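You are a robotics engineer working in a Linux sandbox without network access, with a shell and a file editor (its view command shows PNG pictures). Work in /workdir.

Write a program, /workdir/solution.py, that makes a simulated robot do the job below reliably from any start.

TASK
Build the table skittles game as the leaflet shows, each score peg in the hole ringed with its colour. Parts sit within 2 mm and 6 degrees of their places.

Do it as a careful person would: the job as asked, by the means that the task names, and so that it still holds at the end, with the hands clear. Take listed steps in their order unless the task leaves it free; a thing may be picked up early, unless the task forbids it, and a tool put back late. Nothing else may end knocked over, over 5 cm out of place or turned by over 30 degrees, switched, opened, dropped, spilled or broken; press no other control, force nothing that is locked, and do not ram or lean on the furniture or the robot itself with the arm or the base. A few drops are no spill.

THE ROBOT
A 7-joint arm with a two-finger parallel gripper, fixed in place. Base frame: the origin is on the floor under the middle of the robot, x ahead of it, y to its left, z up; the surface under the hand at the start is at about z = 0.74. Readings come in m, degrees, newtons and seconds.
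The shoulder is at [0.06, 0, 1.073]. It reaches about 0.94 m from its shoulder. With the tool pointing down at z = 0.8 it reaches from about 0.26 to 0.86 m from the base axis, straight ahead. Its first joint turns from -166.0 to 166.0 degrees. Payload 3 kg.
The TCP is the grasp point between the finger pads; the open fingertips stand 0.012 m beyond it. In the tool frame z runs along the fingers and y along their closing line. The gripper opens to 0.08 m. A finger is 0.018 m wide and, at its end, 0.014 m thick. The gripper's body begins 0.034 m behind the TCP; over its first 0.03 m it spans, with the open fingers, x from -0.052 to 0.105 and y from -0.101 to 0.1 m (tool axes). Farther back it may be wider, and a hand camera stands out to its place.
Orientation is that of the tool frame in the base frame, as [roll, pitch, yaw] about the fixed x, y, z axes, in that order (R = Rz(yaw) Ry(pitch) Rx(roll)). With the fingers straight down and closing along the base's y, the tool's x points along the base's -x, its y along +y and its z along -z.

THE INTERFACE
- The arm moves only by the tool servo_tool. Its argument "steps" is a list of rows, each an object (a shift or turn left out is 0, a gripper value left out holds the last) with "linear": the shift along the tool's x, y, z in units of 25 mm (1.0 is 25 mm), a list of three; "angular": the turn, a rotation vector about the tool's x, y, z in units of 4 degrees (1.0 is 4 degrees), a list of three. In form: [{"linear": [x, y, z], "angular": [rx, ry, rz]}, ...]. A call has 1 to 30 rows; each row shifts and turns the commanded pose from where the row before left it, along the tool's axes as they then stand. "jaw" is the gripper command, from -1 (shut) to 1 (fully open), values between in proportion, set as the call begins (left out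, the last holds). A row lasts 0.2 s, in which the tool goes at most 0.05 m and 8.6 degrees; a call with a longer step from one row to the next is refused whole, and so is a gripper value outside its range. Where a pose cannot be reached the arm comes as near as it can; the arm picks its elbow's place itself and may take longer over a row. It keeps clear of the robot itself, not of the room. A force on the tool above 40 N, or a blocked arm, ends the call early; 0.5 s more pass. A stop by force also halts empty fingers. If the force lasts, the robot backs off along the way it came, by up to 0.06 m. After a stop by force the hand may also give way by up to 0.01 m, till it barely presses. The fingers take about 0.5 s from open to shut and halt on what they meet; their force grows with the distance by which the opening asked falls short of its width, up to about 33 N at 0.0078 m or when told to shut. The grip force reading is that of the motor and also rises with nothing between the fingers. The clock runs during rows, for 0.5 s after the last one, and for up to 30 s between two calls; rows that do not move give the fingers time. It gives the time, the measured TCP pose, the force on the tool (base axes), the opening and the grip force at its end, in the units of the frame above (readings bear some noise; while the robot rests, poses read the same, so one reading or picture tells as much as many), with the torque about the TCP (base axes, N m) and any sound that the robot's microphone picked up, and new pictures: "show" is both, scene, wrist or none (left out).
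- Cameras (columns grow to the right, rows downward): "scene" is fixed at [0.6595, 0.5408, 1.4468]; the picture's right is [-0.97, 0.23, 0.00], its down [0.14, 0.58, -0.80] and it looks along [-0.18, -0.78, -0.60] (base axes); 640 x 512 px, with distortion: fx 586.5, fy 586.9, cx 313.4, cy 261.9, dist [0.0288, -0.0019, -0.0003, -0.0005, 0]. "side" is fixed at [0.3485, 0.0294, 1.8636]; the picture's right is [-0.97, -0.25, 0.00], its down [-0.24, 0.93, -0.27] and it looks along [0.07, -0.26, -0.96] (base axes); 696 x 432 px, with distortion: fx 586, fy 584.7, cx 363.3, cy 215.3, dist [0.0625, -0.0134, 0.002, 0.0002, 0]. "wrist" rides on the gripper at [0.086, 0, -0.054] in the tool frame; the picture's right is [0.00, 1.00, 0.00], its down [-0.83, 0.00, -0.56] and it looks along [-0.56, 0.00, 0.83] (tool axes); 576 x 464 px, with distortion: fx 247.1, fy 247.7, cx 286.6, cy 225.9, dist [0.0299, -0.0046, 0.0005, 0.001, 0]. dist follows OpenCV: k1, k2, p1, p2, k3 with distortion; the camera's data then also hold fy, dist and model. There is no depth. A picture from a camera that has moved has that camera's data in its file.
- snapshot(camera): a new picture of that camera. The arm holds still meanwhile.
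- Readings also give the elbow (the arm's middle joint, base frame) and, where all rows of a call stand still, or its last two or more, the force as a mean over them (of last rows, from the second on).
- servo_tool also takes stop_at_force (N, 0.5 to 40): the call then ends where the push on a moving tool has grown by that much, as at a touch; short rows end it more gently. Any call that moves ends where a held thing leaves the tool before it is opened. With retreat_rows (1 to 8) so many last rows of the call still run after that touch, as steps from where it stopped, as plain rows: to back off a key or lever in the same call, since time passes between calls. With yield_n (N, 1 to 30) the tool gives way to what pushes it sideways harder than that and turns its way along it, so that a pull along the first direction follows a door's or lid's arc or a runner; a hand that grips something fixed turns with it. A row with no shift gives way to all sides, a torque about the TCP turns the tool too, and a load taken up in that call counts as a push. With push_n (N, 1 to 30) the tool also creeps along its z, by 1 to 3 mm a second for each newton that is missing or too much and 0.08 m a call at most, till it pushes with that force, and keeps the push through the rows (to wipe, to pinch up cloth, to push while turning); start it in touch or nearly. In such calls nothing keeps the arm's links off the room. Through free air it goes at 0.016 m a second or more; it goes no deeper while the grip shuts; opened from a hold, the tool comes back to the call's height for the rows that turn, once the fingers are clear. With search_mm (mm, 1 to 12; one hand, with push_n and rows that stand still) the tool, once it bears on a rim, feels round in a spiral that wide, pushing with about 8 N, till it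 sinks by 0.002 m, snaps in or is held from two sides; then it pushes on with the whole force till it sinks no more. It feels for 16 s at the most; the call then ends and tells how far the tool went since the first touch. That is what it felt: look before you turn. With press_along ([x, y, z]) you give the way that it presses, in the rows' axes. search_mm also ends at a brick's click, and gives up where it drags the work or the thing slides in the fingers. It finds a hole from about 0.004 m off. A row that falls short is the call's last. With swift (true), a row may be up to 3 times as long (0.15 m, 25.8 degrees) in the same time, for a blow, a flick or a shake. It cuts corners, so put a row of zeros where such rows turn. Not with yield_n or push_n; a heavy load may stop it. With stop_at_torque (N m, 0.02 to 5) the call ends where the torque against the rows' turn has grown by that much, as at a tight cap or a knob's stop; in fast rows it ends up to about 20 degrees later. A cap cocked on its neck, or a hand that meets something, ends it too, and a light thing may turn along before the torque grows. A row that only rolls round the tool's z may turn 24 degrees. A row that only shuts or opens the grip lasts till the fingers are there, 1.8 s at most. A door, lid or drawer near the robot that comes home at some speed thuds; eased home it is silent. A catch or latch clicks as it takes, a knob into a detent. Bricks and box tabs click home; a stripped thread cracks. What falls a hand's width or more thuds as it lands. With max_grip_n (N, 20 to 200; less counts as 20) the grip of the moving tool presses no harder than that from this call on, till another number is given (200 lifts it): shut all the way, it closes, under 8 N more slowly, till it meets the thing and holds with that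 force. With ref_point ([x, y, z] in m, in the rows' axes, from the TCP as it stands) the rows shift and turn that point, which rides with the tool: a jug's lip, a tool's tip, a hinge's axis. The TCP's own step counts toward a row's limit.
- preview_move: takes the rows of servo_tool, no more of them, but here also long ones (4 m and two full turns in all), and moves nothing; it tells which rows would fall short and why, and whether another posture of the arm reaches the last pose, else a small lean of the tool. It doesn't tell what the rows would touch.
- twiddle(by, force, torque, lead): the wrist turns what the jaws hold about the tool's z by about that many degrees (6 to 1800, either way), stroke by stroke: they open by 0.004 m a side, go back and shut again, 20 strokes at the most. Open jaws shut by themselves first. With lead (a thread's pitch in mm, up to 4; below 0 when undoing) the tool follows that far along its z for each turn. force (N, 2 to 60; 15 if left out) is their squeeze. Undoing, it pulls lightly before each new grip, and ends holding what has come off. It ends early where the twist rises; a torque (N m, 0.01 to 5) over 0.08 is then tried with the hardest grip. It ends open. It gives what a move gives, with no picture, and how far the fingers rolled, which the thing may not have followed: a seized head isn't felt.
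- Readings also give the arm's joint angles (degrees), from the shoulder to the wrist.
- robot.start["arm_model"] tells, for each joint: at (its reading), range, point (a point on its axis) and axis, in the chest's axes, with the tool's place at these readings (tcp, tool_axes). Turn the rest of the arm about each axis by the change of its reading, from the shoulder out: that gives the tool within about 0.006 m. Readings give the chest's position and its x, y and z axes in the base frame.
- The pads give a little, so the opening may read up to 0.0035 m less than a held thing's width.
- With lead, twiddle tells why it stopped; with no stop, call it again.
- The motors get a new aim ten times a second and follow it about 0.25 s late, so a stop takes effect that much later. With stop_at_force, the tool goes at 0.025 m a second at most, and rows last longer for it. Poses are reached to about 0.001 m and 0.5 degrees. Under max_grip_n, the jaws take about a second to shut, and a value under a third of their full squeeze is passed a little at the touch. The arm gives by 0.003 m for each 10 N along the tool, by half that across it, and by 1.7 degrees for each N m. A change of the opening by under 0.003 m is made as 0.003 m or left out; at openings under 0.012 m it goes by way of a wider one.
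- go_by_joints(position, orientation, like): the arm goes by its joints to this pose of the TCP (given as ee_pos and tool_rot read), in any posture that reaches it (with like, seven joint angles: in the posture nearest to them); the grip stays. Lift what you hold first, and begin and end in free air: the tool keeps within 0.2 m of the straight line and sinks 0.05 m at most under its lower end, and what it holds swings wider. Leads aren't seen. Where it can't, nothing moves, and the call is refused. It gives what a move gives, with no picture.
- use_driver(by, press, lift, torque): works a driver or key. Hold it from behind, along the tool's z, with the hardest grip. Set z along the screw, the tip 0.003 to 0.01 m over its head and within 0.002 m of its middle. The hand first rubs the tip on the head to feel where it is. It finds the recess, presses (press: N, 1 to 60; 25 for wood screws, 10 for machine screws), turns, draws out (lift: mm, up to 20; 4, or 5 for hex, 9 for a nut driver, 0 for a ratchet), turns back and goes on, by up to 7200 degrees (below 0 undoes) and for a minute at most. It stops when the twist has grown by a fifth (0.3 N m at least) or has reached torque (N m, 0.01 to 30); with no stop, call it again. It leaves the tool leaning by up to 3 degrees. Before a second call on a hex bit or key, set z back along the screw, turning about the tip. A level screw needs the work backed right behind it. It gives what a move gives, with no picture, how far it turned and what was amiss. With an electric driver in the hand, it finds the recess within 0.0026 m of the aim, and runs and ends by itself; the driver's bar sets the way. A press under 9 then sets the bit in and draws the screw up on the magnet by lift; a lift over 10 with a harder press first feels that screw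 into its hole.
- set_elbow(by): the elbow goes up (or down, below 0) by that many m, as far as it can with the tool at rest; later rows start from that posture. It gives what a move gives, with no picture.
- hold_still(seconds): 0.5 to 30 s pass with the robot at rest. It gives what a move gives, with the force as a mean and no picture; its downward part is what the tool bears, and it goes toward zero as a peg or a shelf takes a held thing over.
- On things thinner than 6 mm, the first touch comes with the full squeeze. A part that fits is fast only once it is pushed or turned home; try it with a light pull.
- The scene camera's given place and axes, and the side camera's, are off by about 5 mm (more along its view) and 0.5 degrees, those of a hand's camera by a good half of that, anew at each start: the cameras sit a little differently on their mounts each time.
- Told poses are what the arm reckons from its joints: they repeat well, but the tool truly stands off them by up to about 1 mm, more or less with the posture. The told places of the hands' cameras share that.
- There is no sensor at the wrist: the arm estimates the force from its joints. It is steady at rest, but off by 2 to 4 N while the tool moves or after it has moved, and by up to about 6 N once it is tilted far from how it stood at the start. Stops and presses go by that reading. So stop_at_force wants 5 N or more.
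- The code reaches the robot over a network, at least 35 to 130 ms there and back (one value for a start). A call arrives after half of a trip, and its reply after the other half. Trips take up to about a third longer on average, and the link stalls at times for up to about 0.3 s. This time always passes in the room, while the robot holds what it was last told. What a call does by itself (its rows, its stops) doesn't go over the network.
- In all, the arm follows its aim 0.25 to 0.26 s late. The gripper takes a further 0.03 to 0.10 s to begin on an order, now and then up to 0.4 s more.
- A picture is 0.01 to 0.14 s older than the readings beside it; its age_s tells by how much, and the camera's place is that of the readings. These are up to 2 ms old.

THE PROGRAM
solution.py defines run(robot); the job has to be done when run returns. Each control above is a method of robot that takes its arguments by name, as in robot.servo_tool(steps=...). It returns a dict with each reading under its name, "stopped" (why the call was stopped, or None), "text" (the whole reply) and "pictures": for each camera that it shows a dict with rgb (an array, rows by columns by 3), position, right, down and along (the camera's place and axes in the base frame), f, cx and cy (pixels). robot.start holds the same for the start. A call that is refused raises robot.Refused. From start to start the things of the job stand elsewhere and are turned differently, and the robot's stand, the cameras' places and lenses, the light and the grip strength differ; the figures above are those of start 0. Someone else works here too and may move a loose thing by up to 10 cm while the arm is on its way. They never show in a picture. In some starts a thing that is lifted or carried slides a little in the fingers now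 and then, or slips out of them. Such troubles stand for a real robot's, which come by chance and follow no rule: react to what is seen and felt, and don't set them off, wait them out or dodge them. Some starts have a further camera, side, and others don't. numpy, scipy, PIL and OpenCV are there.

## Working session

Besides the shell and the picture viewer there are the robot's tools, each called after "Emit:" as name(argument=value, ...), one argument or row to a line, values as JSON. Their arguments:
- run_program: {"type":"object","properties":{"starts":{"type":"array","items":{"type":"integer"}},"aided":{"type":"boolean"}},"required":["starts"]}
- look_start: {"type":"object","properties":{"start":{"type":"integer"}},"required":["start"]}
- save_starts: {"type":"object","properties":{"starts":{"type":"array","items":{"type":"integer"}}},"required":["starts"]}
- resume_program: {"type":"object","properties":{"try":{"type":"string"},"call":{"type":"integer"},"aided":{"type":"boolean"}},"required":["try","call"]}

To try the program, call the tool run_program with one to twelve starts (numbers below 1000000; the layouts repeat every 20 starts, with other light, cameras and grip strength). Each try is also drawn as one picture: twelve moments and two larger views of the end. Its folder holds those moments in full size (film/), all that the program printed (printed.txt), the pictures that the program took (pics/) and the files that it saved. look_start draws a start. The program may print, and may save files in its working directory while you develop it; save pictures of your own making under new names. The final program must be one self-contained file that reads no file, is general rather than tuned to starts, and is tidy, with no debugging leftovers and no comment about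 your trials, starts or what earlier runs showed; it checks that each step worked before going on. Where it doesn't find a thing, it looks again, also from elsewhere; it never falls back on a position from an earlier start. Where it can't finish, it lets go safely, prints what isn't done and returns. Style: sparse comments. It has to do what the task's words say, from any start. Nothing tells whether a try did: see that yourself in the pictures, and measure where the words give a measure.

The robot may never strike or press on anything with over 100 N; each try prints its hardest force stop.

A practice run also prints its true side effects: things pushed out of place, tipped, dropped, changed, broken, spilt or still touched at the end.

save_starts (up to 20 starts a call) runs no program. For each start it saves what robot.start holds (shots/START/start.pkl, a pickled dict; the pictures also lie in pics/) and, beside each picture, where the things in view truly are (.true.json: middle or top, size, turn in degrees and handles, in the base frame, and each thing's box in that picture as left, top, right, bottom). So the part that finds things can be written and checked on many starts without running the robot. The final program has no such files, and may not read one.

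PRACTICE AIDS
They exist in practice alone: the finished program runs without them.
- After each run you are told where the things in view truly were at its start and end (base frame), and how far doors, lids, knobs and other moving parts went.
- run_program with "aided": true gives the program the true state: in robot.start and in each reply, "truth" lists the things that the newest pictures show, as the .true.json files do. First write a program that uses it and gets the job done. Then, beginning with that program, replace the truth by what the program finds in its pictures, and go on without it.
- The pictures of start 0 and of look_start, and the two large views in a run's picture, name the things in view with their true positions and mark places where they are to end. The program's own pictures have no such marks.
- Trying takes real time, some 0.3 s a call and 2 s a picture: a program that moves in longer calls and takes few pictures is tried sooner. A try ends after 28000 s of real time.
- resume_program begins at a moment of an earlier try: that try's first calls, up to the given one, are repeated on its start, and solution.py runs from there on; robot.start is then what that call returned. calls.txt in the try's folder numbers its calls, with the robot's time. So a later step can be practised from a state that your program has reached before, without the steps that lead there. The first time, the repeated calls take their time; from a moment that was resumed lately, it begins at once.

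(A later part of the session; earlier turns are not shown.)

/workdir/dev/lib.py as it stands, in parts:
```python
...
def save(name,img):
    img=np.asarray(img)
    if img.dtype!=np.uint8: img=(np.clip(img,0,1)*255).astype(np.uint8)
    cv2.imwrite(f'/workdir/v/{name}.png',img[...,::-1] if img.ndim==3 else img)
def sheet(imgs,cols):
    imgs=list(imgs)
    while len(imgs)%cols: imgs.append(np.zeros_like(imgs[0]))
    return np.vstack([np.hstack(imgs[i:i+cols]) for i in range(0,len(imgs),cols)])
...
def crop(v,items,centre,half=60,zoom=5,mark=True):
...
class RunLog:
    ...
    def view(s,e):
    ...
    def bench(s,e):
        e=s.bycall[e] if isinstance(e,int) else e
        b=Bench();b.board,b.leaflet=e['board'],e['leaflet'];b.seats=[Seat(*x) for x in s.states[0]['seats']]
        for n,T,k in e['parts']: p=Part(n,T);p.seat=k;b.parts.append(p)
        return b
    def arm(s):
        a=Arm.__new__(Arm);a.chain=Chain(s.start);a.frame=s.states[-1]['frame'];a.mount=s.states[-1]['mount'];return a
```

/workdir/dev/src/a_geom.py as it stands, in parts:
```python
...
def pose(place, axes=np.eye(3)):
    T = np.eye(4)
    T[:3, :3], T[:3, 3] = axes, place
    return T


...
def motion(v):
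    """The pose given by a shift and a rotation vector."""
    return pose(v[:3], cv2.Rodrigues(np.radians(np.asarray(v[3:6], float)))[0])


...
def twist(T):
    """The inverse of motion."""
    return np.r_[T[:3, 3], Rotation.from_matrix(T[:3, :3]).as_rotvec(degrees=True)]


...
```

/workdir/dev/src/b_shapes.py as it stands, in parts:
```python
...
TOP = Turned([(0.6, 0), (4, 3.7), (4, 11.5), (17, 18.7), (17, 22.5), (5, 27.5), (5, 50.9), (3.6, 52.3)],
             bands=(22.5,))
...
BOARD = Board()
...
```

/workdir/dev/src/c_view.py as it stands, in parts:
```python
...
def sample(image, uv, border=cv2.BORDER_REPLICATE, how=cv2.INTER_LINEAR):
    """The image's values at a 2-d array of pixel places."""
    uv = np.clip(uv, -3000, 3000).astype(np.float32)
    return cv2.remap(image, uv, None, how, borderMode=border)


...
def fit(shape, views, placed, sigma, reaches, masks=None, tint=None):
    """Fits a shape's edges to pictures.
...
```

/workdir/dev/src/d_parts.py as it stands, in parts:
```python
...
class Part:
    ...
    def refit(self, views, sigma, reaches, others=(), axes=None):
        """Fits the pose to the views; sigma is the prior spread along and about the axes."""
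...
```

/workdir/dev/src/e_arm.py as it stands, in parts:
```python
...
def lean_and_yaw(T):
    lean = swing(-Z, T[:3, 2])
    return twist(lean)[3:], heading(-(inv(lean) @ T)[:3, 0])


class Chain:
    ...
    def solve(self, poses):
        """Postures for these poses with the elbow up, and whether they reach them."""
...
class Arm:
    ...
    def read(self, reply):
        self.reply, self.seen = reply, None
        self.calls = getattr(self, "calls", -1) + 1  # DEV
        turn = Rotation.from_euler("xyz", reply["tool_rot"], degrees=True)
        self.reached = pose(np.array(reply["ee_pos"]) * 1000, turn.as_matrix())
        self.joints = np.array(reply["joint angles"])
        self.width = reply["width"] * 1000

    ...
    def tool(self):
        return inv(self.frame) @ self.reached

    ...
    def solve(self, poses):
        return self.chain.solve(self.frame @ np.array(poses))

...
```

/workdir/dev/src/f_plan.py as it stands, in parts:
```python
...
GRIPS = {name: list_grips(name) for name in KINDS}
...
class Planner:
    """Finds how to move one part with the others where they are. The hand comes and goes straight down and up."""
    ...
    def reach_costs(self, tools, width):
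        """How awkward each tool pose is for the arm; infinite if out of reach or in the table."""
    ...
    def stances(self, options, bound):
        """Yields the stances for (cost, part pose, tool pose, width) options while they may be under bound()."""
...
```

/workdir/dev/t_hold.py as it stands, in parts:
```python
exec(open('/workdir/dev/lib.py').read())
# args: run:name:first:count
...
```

View /workdir/v/a.png

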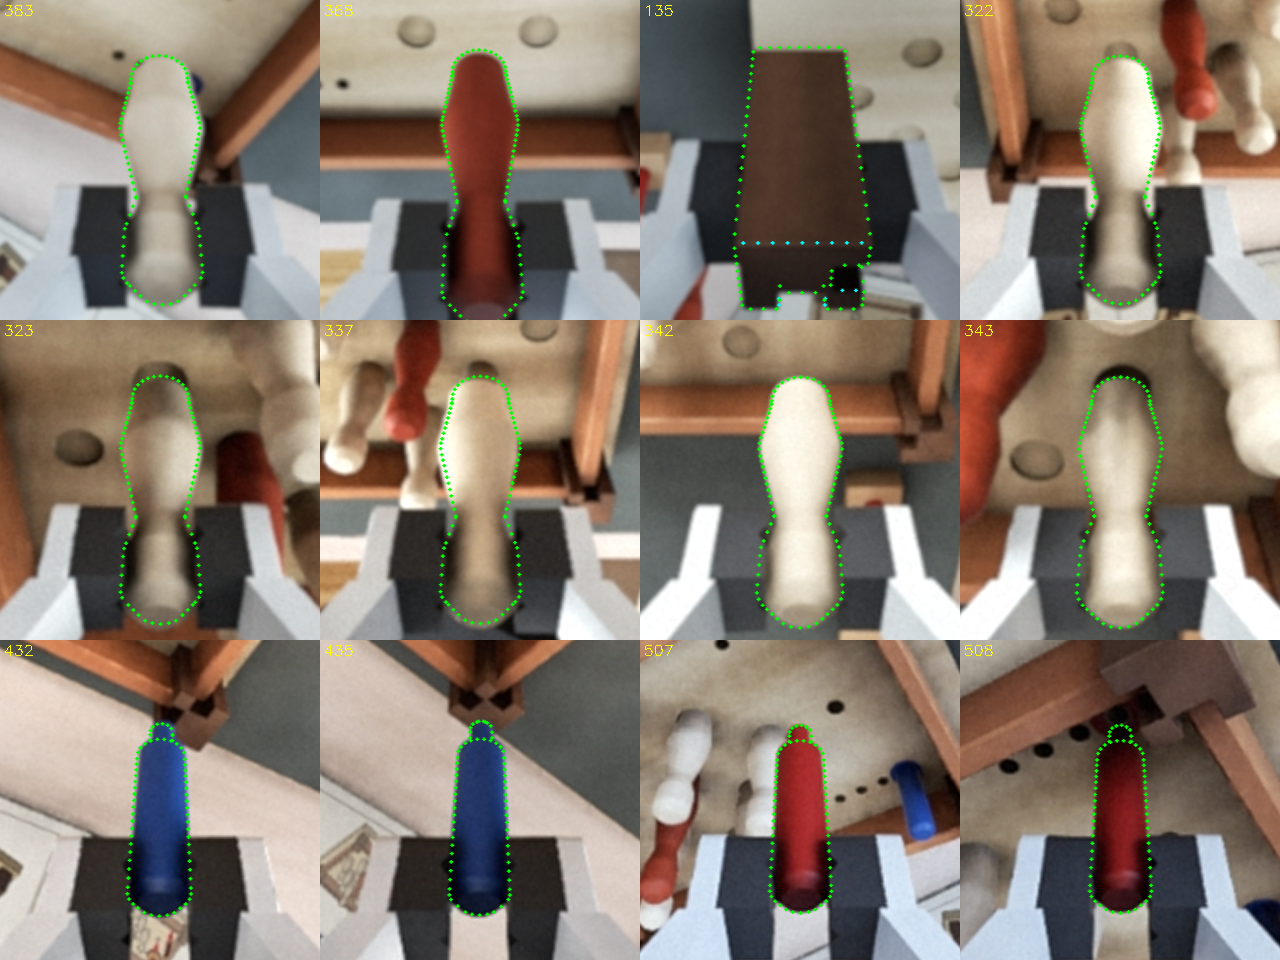

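```bash
cd /workdir; cat > /tmp/t.py <<'E'
exec(open('/workdir/dev/lib.py').read())
def make(g):
  def edge_profiles(view, uv, normal, reach, polarity):
    offsets = np.arange(-reach - 2, reach + 2.01, 0.25)
    along = normal[:, ::-1] * [1, -1]
    line = uv[:, None] + normal[:, None] * offsets[:, None]
    colour = sum(sample(view.rgb, line + along[:, None] * k, how=cv2.INTER_CUBIC) for k in (-0.8, 0, 0.8)) / 3
    lin=np.maximum(colour,0.02)**g
    slope = ndimage.gaussian_filter1d(lin, 2.0, axis=1, order=1) * 4
    slope=slope/(g*ndimage.uniform_filter1d(lin,41,axis=1)**(1-1/g))
    if polarity is None: strength = np.maximum(slope[..., 1], 0) * 1.7
    else:
        grey = slope.mean(-1, keepdims=True);strength = norm(grey + (slope - grey) * 2, axis=-1)
    return offsets, strength, line
  return edge_profiles
for r in ('016_start26','016_start23','016_start22','016_start24'):
    R=RunLog(r);vs=[R.view(e) for e in R.log if e['who'][0]=='look' and e['call']>130][:0]+[R.view(e) for e in R.log[1:7]]
    for g in (1,1.6,2.2):
        edge_profiles=make(g)
        # extra: bloom
        x,met,count=fit(BOARD,vs,lambda x,v:inv(v.camera@motion(x[6:]))@motion(x[:6]),[5,5,5,.1,.1,2,3,3,6,.5,.5,.5],(8,5,3,1.5,1.5))
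        out=[]
        for name in ('skittle','king','post','blue'):
            es=[e for e in R.log if e['held'] is not None and e['parts'][e['held']][0].startswith(name)][:1]
            for e in es:
                v=R.view(e);p=Part(e['parts'][e['held']][0],v.tool@e['hold']);q=p.refit([v],(5,.3,6,0,8,0),(5,3,2,1.5),axes=v.tool)
                out.append('%s %s m%.2f'%(name[:2],twist(inv(v.tool)@p.pose@inv(e['hold']))[[0,2,4]].round(1),p.met))
        print(r[-2:],g,x[6:9],'%.2f'%(met@count/count.sum()),*out)
E
python3 /tmp/t.py
```

```text
26 1 [-1.06 -1.94 -2.34] 0.83 sk [ 3.7 -2.3 -3. ] m0.92 ki [-3.5  1.4  1. ] m0.72 po [-1.2  0.5  0.6] m0.74
26 1.6 [-1.08 -1.78 -2.4 ] 0.96 sk [ 2.4 -1.7 -2.1] m0.92 ki [-1.7  0.5  0. ] m0.81 po [-0.9  0.3  0.4] m0.90
26 2.2 [-1.01 -1.81 -2.43] 0.99 sk [ 1.1 -0.9 -1.2] m0.93 ki [-0.1 -0.4 -0.9] m0.87 po [-0.7  0.2  0.3] m0.85
23 1 [-1.06 -2.24 -2.03] 0.81 sk [ 1.2 -1.3 -0.9] m0.89 ki [ 2.8 -1.2 -3.1] m0.67 po [-2.6  1.2  1.4] m0.89 bl [-4.8  3.1  2. ] m0.88
23 1.6 [-1.37 -2.18 -1.84] 0.96 sk [ 0.2 -1.  -0.1] m0.92 ki [ 2.2 -1.1 -2.5] m0.81 po [-2.4  1.1  1.3] m0.86 bl [-3.1  2.2  1. ] m0.94
23 2.2 [-1.36 -2.2  -1.71] 0.97 sk [-0.  -0.8 -0. ] m0.93 ki [ 1.1 -0.6 -1.8] m0.82 po [-1.5  0.5  0.9] m0.88 bl [-2.7  1.8  0.7] m0.96
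22 1 [ 0.01 -1.18 -0.13] 1.00 sk [ 2.  -1.2 -0.6] m0.89 ki [ 0.5 -0.2 -0.8] m0.99 po [-0.9  0.6 -0.2] m0.94 bl [-2.   1.5  0.7] m0.87
22 1.6 [ 0.01 -1.15 -0.12] 0.99 sk [ 1.7 -1.  -0.4] m0.89 ki [ 1.  -0.5 -1. ] m0.99 po [-0.3  0.1 -0.6] m0.94 bl [-0.9  0.9 -0. ] m0.90
22 2.2 [ 0.03 -1.14 -0.12] 0.99 sk [ 1.3 -0.9 -0.1] m0.84 ki [ 1.1 -0.5 -1. ] m0.97 po [-0.2  0.1 -0.6] m0.94 bl [-0.4  0.3  0.5] m0.97
24 1 [ 0.96 -0.31  2.81] 0.97 sk [ 3.4 -2.  -2.1] m0.85 ki [ 0.8  0.1 -1.4] m0.84 po [-1.9  1.   1.2] m0.88 bl [-4.6  2.7  3.8] m0.88
24 1.6 [ 1.06 -0.14  2.77] 0.99 sk [ 2.1 -1.3 -1.2] m0.85 ki [ 1.1 -0.1 -1.4] m0.84 po [-1.7  0.9  1.2] m0.93 bl [-1.8  1.2  2. ] m0.93
24 2.2 [ 1.17 -0.1   2.75] 1.00 sk [ 1.1 -0.7 -0.6] m0.87 ki [ 1.7 -0.3 -1.7] m0.87 po [-1.   0.4  0.7] m0.94 bl [-0.7  0.5  1.1] m0.93
```

```bash
cd /workdir; grep -v "servo_tool$\|go_by_joints$" runs/016_start28/calls.txt | head -8 | cut -c1-200; grep -h "blocked" -A1 runs/016_start2[58]/printed.txt | cut -c1-200; cat > /tmp/t.py <<'E'
exec(open('/workdir/dev/lib.py').read())
R=RunLog('016_start28')
print([(e['call'],e['who'][0]) for e in R.log if 200<e['call']<260])
R=RunLog('016_start25')
b=R.bench(R.log[-1]);arm=R.arm();p=[p for p in b.parts if p.name=='top'][0];print(p.middle,p.tilt,p.pose[:3,2],arm.shoulder,b.leaflet[:3,3])
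P=Planner(arm,b,p)
for g in GRIPS['top']:
    if g.pitch>50:
        o=[(0,p.pose@S,p.pose@S@g.pose,g.width) for S in TOP.symmetries];c=P.reach_costs(np.array([x[2] for x in o]),10).min();s=next(P.stances(o,lambda:99),(0,None))[1]
        if c<99: print(g.pitch,g.pose[:3,3],g.pose[2,0].round(1),round(c),s and round(s.cost))
ims=[crop(R.view(e),[(TOP,p.pose)],p.middle,80,2) for e in R.log if e['who'][1]=='inspect'][-3:];save('a',sheet(ims,3))
E
python3 /tmp/t.py; awk '$2>490 && $2<530' runs/016_start28/calls.txt | tr '\n' ';'
```

```text
Trouble: the way to the post was blocked.
1 173s post [-280.  109.   33.] p0 L0 aim(0.5 q0.73)
--
Trouble: the way to the skittle was blocked.
9 509s skittle [311.  23.  40.] p0 L0 aim(0.3 q0.59)
--
Trouble: the way to the skittle was blocked.
15 764s skittle [363. 167.   9.] p90 L3 aim(0.2 q0.67) 
[(204, 'fit_held'), (212, 'aim_at'), (218, 'fit_held'), (219, 'fit_held'), (224, 'insert'), (227, 'aim_at'), (233, 'fit_held'), (234, 'fit_held'), (239, 'insert'), (241, 'aim_at'), (246, 'look'), (248, 'look'), (250, 'look'), (252, 'look'), (255, 'aim_at')]
[212.67 151.04  14.27] 113.00000000000001 [-0.14 -0.91 -0.39] [ 141.97 -542.22  332.81] [-21. 251.   0.]
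78 [ 0.   9.5 45. ] -1.0 5 None
78 [ 0.  8. 41.] -1.0 6 None
78 [ 0.   9.5 41. ] -1.0 5 None
90 [ 0.  8. 41.] -1.0 1 None
90 [ 0.  8. 41.] 1.0 1 None
90 [ 0.   9.5 41. ] -1.0 1 None
90 [ 0.   9.5 41. ] 1.0 1 None
135 [ 0.   9.5 41. ] -0.7 1 None
135 [ 0.   9.5 41. ] 0.7 1 None
232 490.9 s servo_tool;233 492.1 s servo_tool;234 495.6 s servo_tool;235 496.8 s servo_tool;236 498.4 s servo_tool;237 499.2 s servo_tool;238 500.4 s servo_tool;239 501.9 s servo_tool;240 507.9 s servo_tool;241 509.1 s servo_tool;242 510.6 s servo_tool;243 514.0 s servo_tool;244 515.2 s servo_tool;245 520.1 s servo_tool;246 521.2 s servo_tool;247 524.1 s servo_tool;248 525.2 s servo_tool;249 528.1 s servo_tool;250 529.2 s servo_tool;
```

View /workdir/v/a.png

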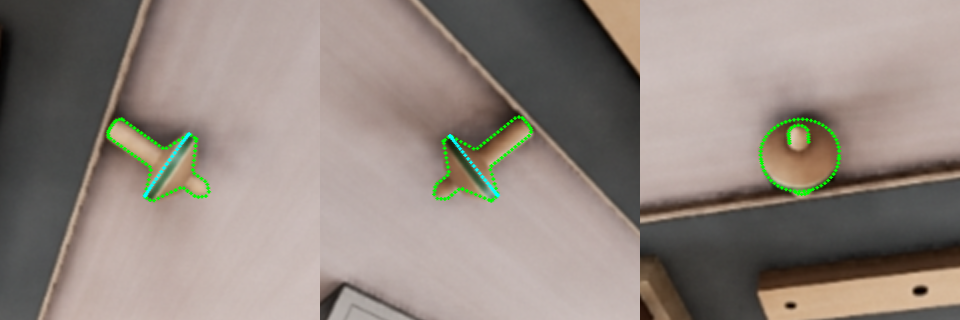

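```bash
cd /workdir; awk '$2>755 && $2<785' runs/016_start28/calls.txt | tr '\n' ';'; grep -i "stop\|force" runs/016_start28/printed.txt | cut -c1-100 | tail -3; ls runs/016_start28/film; cat > /tmp/t.py <<'E'
exec(open('/workdir/dev/lib.py').read())
R=RunLog('016_start28');ims=[]
for e in R.log:
    if e['who'][0]=='aim_at' and abs(inv(e['frame'])@e['reached'][:,3]-[363,167,0,0])[:2].max()<30:
        v=R.view(e);print(e['call'],v.tool[:3,3],lean_and_yaw(v.tool),R.arm().solve([v.tool])[0]);ims.append(v.rgb)
save('a',sheet(ims,2))
E
python3 /tmp/t.py
```

```text
348 762.9 s servo_tool;349 764.1 s servo_tool;350 765.3 s servo_tool;351 770.9 s servo_tool;352 772.5 s servo_tool;353 775.7 s servo_tool;354 777.4 s go_by_joints;355 778.6 s servo_tool;356 781.5 s servo_tool;357 782.7 s servo_tool;0 165s post [-215.   39.   33.] p0 L0 aim(0.5 q0.63) w21.8 h(-0.9 0.7 -0.5 q0.70/0.72) b(-0.0 0.2 0.
3 283s post [-432.  -41.   24.] p0 L0 aim(0.4 q0.68) w21.8 h(-0.7 0.4 -0.7 q0.77/0.78) b(0.1 0.2 -0.
00_0s.png
01_36s.png
02_68s.png
03_140s.png
04_202s.png
05_288s.png
06_402s.png
07_559s.png
08_732s.png
09_901s.png
10_1061s.png
11_1202s.png
349 [362.26 190.56 127.81] (array([-3.73, -0.14,  0.  ]), np.float64(91.56391806515883)) [[-72.41  60.31   0.    53.38  -1.94  69.55 -28.66]]
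433 [362.68 189.99 127.41] (array([-3.73, -0.04,  0.  ]), np.float64(91.5606606058809)) [[-72.48  60.28   0.    53.47  -1.85  69.53 -28.75]]
```

View /workdir/v/a.png

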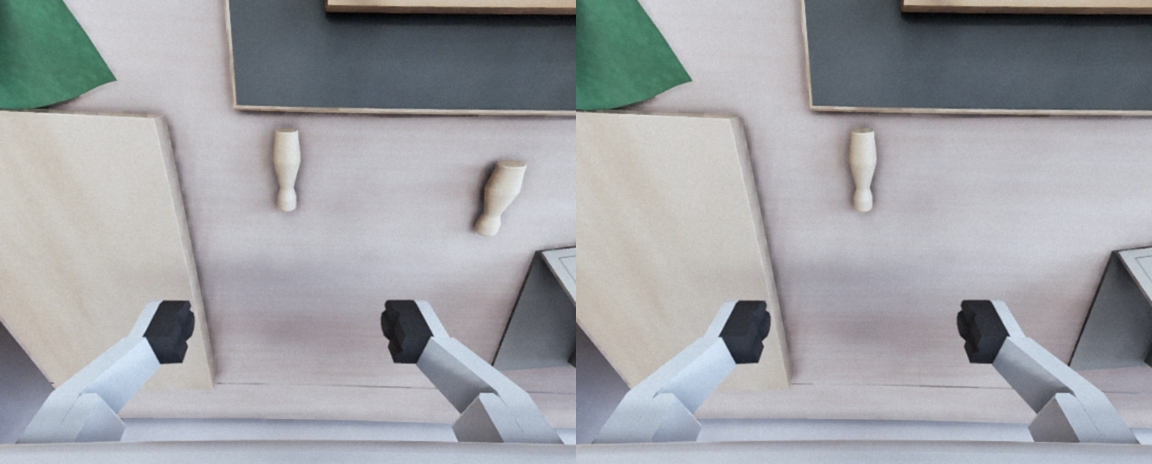

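```bash
cd /workdir; ls; ls dev dev/src; wc -l dev/src/*; cat dev/mk.sh; cat dev/src/a_geom.py dev/src/a_zdev.py dev/src/b_shapes.py
```

```text
__pycache__
dev
pics
runs
shots
solution.py
start0
surv
v
dev:
cal0.pkl
col.pkl
ed.py
exp0.py
head0.py
lib.py
m1.py
m2.py
m3.py
m4.py
mk.sh
show.py
src
src_old
src_old2
t_board.py
t_case.py
t_col.py
t_col2.py
t_col3.py
t_col4.py
t_col5.py
t_det.py
t_det2.py
t_fix.py
t_fix2.py
t_hold.py
t_ik.py
t_lens.py
t_like.py
t_like2.py
t_log.py
t_look.py
t_plan.py
t_prof.py
t_prof2.py
t_rec.py
t_ring.py
t_sheet.py
t_sheet2.py
tri.py
x_common.py
x_p1.py
x_p2.py
x_p3.py
x_survey.py

dev/src:
a_geom.py
a_zdev.py
b_shapes.py
c_view.py
d_parts.py
e_arm.py
f_plan.py
g_job.py
z_run.py
  123 dev/src/a_geom.py
   13 dev/src/a_zdev.py
  235 dev/src/b_shapes.py
  290 dev/src/c_view.py
  271 dev/src/d_parts.py
  206 dev/src/e_arm.py
  277 dev/src/f_plan.py
  374 dev/src/g_job.py
   12 dev/src/z_run.py
 1801 total
#!/bin/bash
cd /workdir/dev; cat src/[a-y]_*.py ${1:-src/z_run.py} > ../solution.py; python3 -m py_compile ../solution.py && date
"""Builds the table skittles game in the order of its leaflet.

Lengths are in mm and angles in degrees. Poses are 4x4 matrices in the bench frame, which has its
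origin on the table top under the middle of the board as first seen, x along the board, z up.
"""
import itertools
from collections import Counter, namedtuple

import cv2
import numpy as np
from numpy.linalg import inv, norm
from scipy import ndimage
from scipy.spatial import cKDTree
from scipy.spatial.transform import Rotation

X, Y, Z = np.eye(3)


class Trouble(Exception):
    """A step did not go as planned."""


# ---------------------------------------------------------------- geometry

def unit(v):
    v = np.asarray(v, float)
    return v / np.maximum(norm(v, axis=-1, keepdims=True), 1e-12)


def pose(place, axes=np.eye(3)):
    T = np.eye(4)
    T[:3, :3], T[:3, 3] = axes, place
    return T


def shift(x=0.0, y=0.0, z=0.0):
    return pose((x, y, z))


def motion(v):
    """The pose given by a shift and a rotation vector."""
    return pose(v[:3], cv2.Rodrigues(np.radians(np.asarray(v[3:6], float)))[0])


def spin(axis, angle):
    return motion(np.r_[0, 0, 0, np.asarray(axis, float) * angle])


def twist(T):
    """The inverse of motion."""
    return np.r_[T[:3, 3], Rotation.from_matrix(T[:3, :3]).as_rotvec(degrees=True)]


def apply(T, points):
    return np.asarray(points, float) @ T[:3, :3].T + T[:3, 3]


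def angle(a, b):
    return np.degrees(np.arccos(np.clip(unit(a) @ unit(b), -1, 1)))


def heading(v):
    return np.degrees(np.arctan2(v[1], v[0]))


def bearing(degrees):
    return np.array([np.cos(np.radians(degrees)), np.sin(np.radians(degrees)), 0])


def wrap(degrees, period=360):
    return (degrees + period / 2) % period - period / 2


def frame_of(place, z, y):
    """The pose with this z axis and its y axis as near to y as can be."""
    z = unit(z)
    x = unit(np.cross(y, z))
    return pose(place, np.c_[x, np.cross(z, x), z])


def swing(a, b):
    """The shortest turn that takes direction a to direction b."""
    axis = np.cross(a, b)
    if norm(axis) < 1e-9:
        axis = np.cross(a, X if abs(unit(a)[0]) < 0.9 else Y)
    return spin(unit(axis), angle(a, b))


def about(point, T):
    """The turn T made about this point."""
    return pose(point) @ T @ pose(-np.asarray(point))


def blend(A, B, share):
    T = A @ motion(twist(inv(A) @ B) * share)
    T[:3, 3] = A[:3, 3] + (B[:3, 3] - A[:3, 3]) * share
    return T


def corners(low, high):
    return np.array(list(itertools.product(*zip(low, high))), float)


def box_distance(points, low, high):
    """Signed distance of points from a box."""
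    d = np.maximum(np.subtract(low, points), np.subtract(points, high))
    return norm(np.maximum(d, 0), axis=-1) + np.minimum(d.max(-1), 0)


def box_skin(low, high, step):
    ticks = [np.linspace(a, b, int(np.ceil((b - a) / step)) + 1) for a, b in zip(low, high)]
    grid = np.stack(np.meshgrid(*ticks, indexing="ij"), -1).reshape(-1, 3)
    return grid[box_distance(grid, low, high) > -1e-6]


def box_edges(low, high, step):
    skin = box_skin(low, high, step)
    return skin[(np.isclose(skin, low) | np.isclose(skin, high)).sum(1) > 1]


def ramp(value, low, high):
    return np.clip((value - low) / (high - low), 0, 1)

import pickle, zlib  # DEV
np.set_printoptions(suppress=True, precision=2, linewidth=200)  # DEV
NOTE, LOG, STATES = [], [], []  # DEV
def log_view(arm, job=[None]):  # DEV
    p = arm.reply["pictures"]["wrist"]; key = zlib.crc32(np.ascontiguousarray(p["rgb"]).tobytes())  # DEV
    if not LOG or LOG[-1]["key"] != key:  # DEV
        import sys  # DEV
        j = arm.job  # DEV
        LOG.append(dict(key=key, call=arm.calls, who=[sys._getframe(k).f_code.co_name for k in (2, 3)], meta={k: v for k, v in p.items() if k != "rgb"}, reached=arm.reached, frame=arm.frame, mount=arm.mount, width=arm.width, lighting=arm.lighting, board=j.bench.board, leaflet=j.bench.leaflet, hold=j.hold, held=j.bench.parts.index(j.held) if j.held in j.bench.parts else None, parts=[(q.name, q.pose, q.seat) for q in j.bench.parts]))  # DEV
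def dump_state(job):  # DEV
    a, b = job.arm, job.bench  # DEV
    STATES.append(dict(call=a.calls, frame=a.frame, mount=a.mount, lighting=a.lighting, aim=a.aim, board=b.board, leaflet=b.leaflet, seats=[tuple(s) for s in b.seats], parts=[(q.name, q.pose, q.seat) for q in b.parts]))  # DEV
    pickle.dump(dict(log=LOG, states=STATES, start={k: v for k, v in job.robot.start.items() if k != "pictures"}), open("log.pkl", "wb"))  # DEV

# ---------------------------------------------------------------- shapes

class Shape:
    """A rigid shape. Its contour is a set of points, each with the direction across the edge."""

    def unhidden(self, points, eye):
        steps = np.r_[1.5, 2.5, np.arange(4, 60, 2.5)]
        rays = points[:, None] + unit(eye - points)[:, None] * steps[:, None]
        return self.depth(rays).max(1) < 0.15

    def outline(self, eye):
        """The edges seen from eye: points, directions across them, and which are silhouette."""
        points, across, rim = self.edges(eye)
        keep = self.unhidden(points, eye)
        return points[keep], across[keep], rim[keep]


def facing_edges(points, first, second, eye):
    """For edges between two faces: which are seen, the direction across, which are silhouette."""
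    sight = unit(eye - points)
    a, b = (first * sight).sum(1), (second * sight).sum(1)
    across = unit(np.cross(np.cross(first, second), sight))
    across *= np.where((across * (first + second)).sum(1) < 0, -1, 1)[:, None]
    return (a > 0) | (b > 0), across, (a > 0) != (b > 0)


class Turned(Shape):
    """A shape turned on a lathe about z; the profile lists (radius, height) from the foot up."""
    round = True
    symmetries = [spin(Z, t) for t in range(0, 360, 15)]

    def __init__(self, profile, bands=()):
        self.profile = p = np.array(profile, float)
        self.height, self.radius = p[-1, 1], p[:, 0].max()
        self.middle = np.array([0, 0, self.height / 2])
        side = unit(np.c_[np.diff(p[:, 1]), -np.diff(p[:, 0])])
        flank = []
        for a, b, n in zip(p, p[1:], side):
            count = max(1, round(norm(b - a) / 2))
            flank += [np.r_[a + (b - a) * (i + 0.5) / count, n] for i in range(count)]
        self.flank = np.array(flank)
        normals = np.vstack([[0, -1], side, [0, 1]])
        rings = []
        for (r, z), a, b in zip(p, normals, normals[1:]):
            if a[0] * b[1] - a[1] * b[0] > 0.02 and r > 1:
                for t in np.linspace(0, 360, int(r * 3) + 4, endpoint=False):
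                    e = bearing(t)
                    rings.append([e * r + Z * z, e * a[0] + Z * a[1], e * b[0] + Z * b[1],
                                  X * (z in bands)])
        self.rings = np.array(rings).transpose(1, 0, 2)
        spokes = np.array([bearing(t) for t in range(0, 360, 30)])
        rows = np.vstack([self.flank[::2, :2], p])
        self.skin = np.vstack([spokes * r + Z * z for r, z in rows])
        self.hulls = [np.vstack([spokes * r + Z * z for r, z in p[i:i + 2]])
                      for i in range(len(p) - 1)]

    def depth(self, points):
        z = points[..., 2]
        r = np.interp(z, self.profile[:, 1], self.profile[:, 0])
        inside = r - np.hypot(points[..., 0], points[..., 1])
        return np.minimum(inside, np.minimum(z, self.height - z))

    def edges(self, eye):
        r, z, out, up = self.flank.T
        cos = (r * out + up * (z - eye[2])) / np.maximum(out * np.hypot(*eye[:2]), 1e-9)
        seen = np.tile(abs(cos) < 1, 2)
        t = np.arccos(np.clip(cos, -1, 1))
        t = np.arctan2(eye[1], eye[0]) + np.r_[t, -t]
        r, z, out, up = np.tile(self.flank.T, 2)
        points = np.c_[r * np.cos(t), r * np.sin(t), z][seen]
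        normals = np.c_[out * np.cos(t), out * np.sin(t), up][seen]
        ring, first, second, painted = self.rings
        shown, across, rim = facing_edges(ring, first, second, eye)
        keep = rim | (shown & (painted[:, 0] > 0))
        return (np.vstack([points, ring[keep]]), np.vstack([normals, across[keep]]),
                np.r_[np.ones(len(points), bool), rim[keep]])


class Block(Shape):
    """A box standing on z = 0, with bevelled edges and with boxes cut out of it."""
    round = False

    def __init__(self, size, step, bevel=0.0, cuts=()):
        self.size = np.array(size, float)
        self.low, self.high = self.size * [-0.5, -0.5, 0], self.size * [0.5, 0.5, 1]
        self.height, self.middle = size[2], np.array([0, 0, size[2] / 2])
        self.cuts, self.bevel = cuts, 0
        self.symmetries = [np.eye(4)] + [about(self.middle, spin(a, 180)) for a in (X, Y, Z) if not cuts]
        self.skin = box_skin(self.low, self.high, 4.5)
        self.hulls = [corners(self.low, self.high)]
        found = []
        planes = [sorted({v[k] for box in [(self.low, self.high), *cuts] for v in box})
                  for k in range(3)]
        for k, (i, j) in enumerate([(1, 2), (0, 2), (0, 1)]):
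            count = max(4, round(self.size[k] / step))
            for a, b in itertools.product(planes[i], planes[j]):
                line = np.zeros((count, 3))
                line[:, i], line[:, j] = a, b
                line[:, k] = np.linspace(self.low[k] + 1.5, self.high[k] - 1.5, count)
                outward = [(np.eye(3)[i] * s, np.eye(3)[j] * t) for s in (1, -1) for t in (1, -1)]
                solid = np.array([self.depth(line - 0.1 * (u + v)) > 0 for u, v in outward])
                for n in np.flatnonzero(solid.sum(0) == 1):
                    found.append([line[n], *outward[solid[:, n].argmax()]])
        points, first, second = np.array(found).transpose(1, 0, 2)
        if bevel:
            slant = unit(first + second)
            points = np.vstack([points - bevel * second, points - bevel * first])
            first, second = np.vstack([first, second]), np.vstack([slant, slant])
        self.creases, self.bevel = (points, first, second), bevel

    def depth(self, points):
        def into(low, high, bevel=0):
            d = np.minimum(points - low, high - points)
            x, y, z = d[..., 0], d[..., 1], d[..., 2]
            inside = np.minimum(np.minimum(x, y), z)
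            if bevel:
                corner = np.minimum(np.minimum(x + y, y + z), x + z)
                inside = np.minimum(inside, (corner - bevel) / 2 ** 0.5)
            return inside
        inside = into(self.low, self.high, self.bevel)
        for low, high in self.cuts:
            inside = np.minimum(inside, -into(np.array(low), np.array(high)))
        return inside

    def edges(self, eye):
        shown, across, rim = facing_edges(*self.creases, eye)
        keep = rim if self.bevel else shown
        return self.creases[0][keep], across[keep], rim[keep]


MAT_TOP, BOARD_TOP = 9.0, 27.0
TABLE = (-560, -225, -30), (600, 260, 0)
MAT = (-400, -185, 0), (400, 125, MAT_TOP)
SIDE_BOARDS = [((455, 135, 0), (650, 500, 18)), ((-650, 135, 0), (-455, 500, 18))]
HOLDER = (175, 45, 0), (345, 75, 23)
RACK = [((x - 7, -163, 0), (x + 7, -11, 20)) for x in (-320, -220)]
CLOTH = (525, -130, 0), (620, 135, 25)
LEAFLET = (-210, 0, 0), (210, 25, 305)
LEAFLET_LEAN = spin(X, -29)
SOCKETS = [(105 * a, 80 * b) for a, b in ((-1, 1), (1, 1), (-1, -1), (1, -1))]
RINGED = [(-78, 56), (-78, -56)]
TOP_HOLE = (-66, 0)
SPOTS = [(25 + 27 * (i + j), 27 * (i - j)) for i in (-1, 0, 1) for j in (-1, 0, 1)]


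class Board(Shape):
    """The marks on the board's face; across each, the picture grows brighter."""
    middle = np.array([0, 0, BOARD_TOP])
    low, high = np.array([-124, -99, MAT_TOP]), np.array([124, 99, BOARD_TOP])
    hulls = [corners(low, high)]
    skin = box_skin(low, high, 6)

    def __init__(self):
        discs = [(TOP_HOLE, 4.25, 14)] + [(spot, 8.65, 15) for spot in SPOTS]
        for x, y in RINGED:
            discs += [((x, y), 8.5, 24)] + [((x + 13 * i, y), 3.2, 10) for i in (1, 2, 3)]
        marks = [(np.r_[c, BOARD_TOP] + bearing(t) * r, bearing(t))
                 for c, r, n in discs for t in np.linspace(0, 360, n, endpoint=False)]
        marks += [(np.r_[c, BOARD_TOP] + bearing(t) * 11.2 + bearing(t + 90) * s, bearing(t))
                  for c in SOCKETS for t in (0, 90, 180, 270) for s in np.linspace(-9, 9, 7)]
        self.points, self.across = np.array(marks).transpose(1, 0, 2)

    def outline(self, eye):
        tangent = np.cross(Z, self.across)
        across = unit(np.cross(tangent, eye - self.points))
        return self.points, across, np.zeros(len(across), bool)


def skittle(height):
    return Turned([(7.5, 0), (8, 0.6), (8, 4), (10, 0.33 * height), (5.2, 0.67 * height),
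                   (7.5, 0.81 * height), (7.5, height - 3.8), (4, height)])


PEG = Turned([(2.2, 0), (3, 1), (3, 9.99), (5, 10), (6, 11), (6, 49), (4, 51)])
TOP = Turned([(0.6, 0), (4, 3.7), (4, 11.5), (17, 18.7), (17, 22.5), (5, 27.5), (5, 50.9), (3.6, 52.3)],
             bands=(22.5,))
POST = Block((22, 22, 48), 2.5, cuts=[((5, -4.2, 10), (12, 4.2, 49)), ((-4.2, 5, 10), (4.2, 12, 49))])
BOARD = Board()

# Each kind of part: how many, its shape, its material, and the tilts at which it can rest.
Kind = namedtuple("Kind", "count shape tint rests")
KINDS = {
    "long rail": Kind(2, Block((199, 8, 28), 3.5, bevel=0.8), "rail", (0, 90)),
    "short rail": Kind(2, Block((149, 8, 28), 3.5, bevel=0.8), "rail", (0, 90)),
    "post": Kind(4, POST, "post", (0, 90)),
    "king": Kind(1, skittle(73.5), "king", (0, 93.2)),
    "skittle": Kind(8, skittle(62), "ivory", (0, 93.8)),
    "blue peg": Kind(1, PEG, "blue", (0, 90)),
    "red peg": Kind(1, PEG, "red", (0, 90)),
    "top": Kind(1, TOP, "beech", (0, 49, 113)),
}

Seat = namedtuple("Seat", "name pose depth")


def list_seats(pegs):
    """Where each part belongs on the board and how deep it goes in, in the order of the leaflet."""
    return [
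        *(Seat("post", shift(*s, 17) @ spin(Z, t), 10) for s, t in zip(SOCKETS, (-90, 180, 0, 90))),
        *(Seat("long rail", shift(0, y, BOARD_TOP), 38) for y in (80, -80)),
        *(Seat("short rail", shift(x, 0, BOARD_TOP) @ spin(Z, 90), 38) for x in (-105, 105)),
        Seat("king", shift(*SPOTS[4], 24), 3),
        *(Seat("skittle", shift(*s, 24), 3) for s in sorted(SPOTS[:4] + SPOTS[5:])),
        *(Seat(name, shift(*hole, 17), 10) for name, hole in zip(pegs, RINGED)),
        Seat("top", shift(*TOP_HOLE, 16), 11)]


def over(points, low, high):
    return ((points[..., :2] > low[:2]) & (points[..., :2] < high[:2])).all(-1)


def ground(points, board):
    """The height of what things rest on at these places."""
    on_board = over(apply(inv(board), points), BOARD.low, BOARD.high)
    return np.where(on_board, BOARD_TOP, over(points, *MAT) * MAT_TOP)


def resting(shape, x, y, level, turn):
    """The pose of a shape turned so, with its middle over x, y and its lowest point at level."""
    T = turn @ pose(-shape.middle)
    return shift(x, y, level - apply(T, shape.skin)[:, 2].min()) @ T


def hand_boxes(width):
    """The hand as boxes in the tool frame: six for the fingers, then body, camera and wrist."""
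    w = width / 2
    finger = [((-9.2, w, -7.5), (9.2, w + 14.3, 11.5)), ((-10, w + 3, -15), (10, w + 21, -5)),
              ((-10.7, w + 9, -34), (10.7, w + 26.5, -13))]
    mirrored = [((a[0], -b[1], a[2]), (b[0], -a[1], b[2])) for a, b in finger]
    return np.array(finger + mirrored + [
        ((-19, -102, -110), (19, 102, -34)), ((-53, -16, -81), (-19, 16, -44)),
        ((80, -14, -82), (98, 14, -49)), ((19, -14, -98), (108, 14, -62)),
        ((-45, -45, -260), (45, 45, -105))], float)
```

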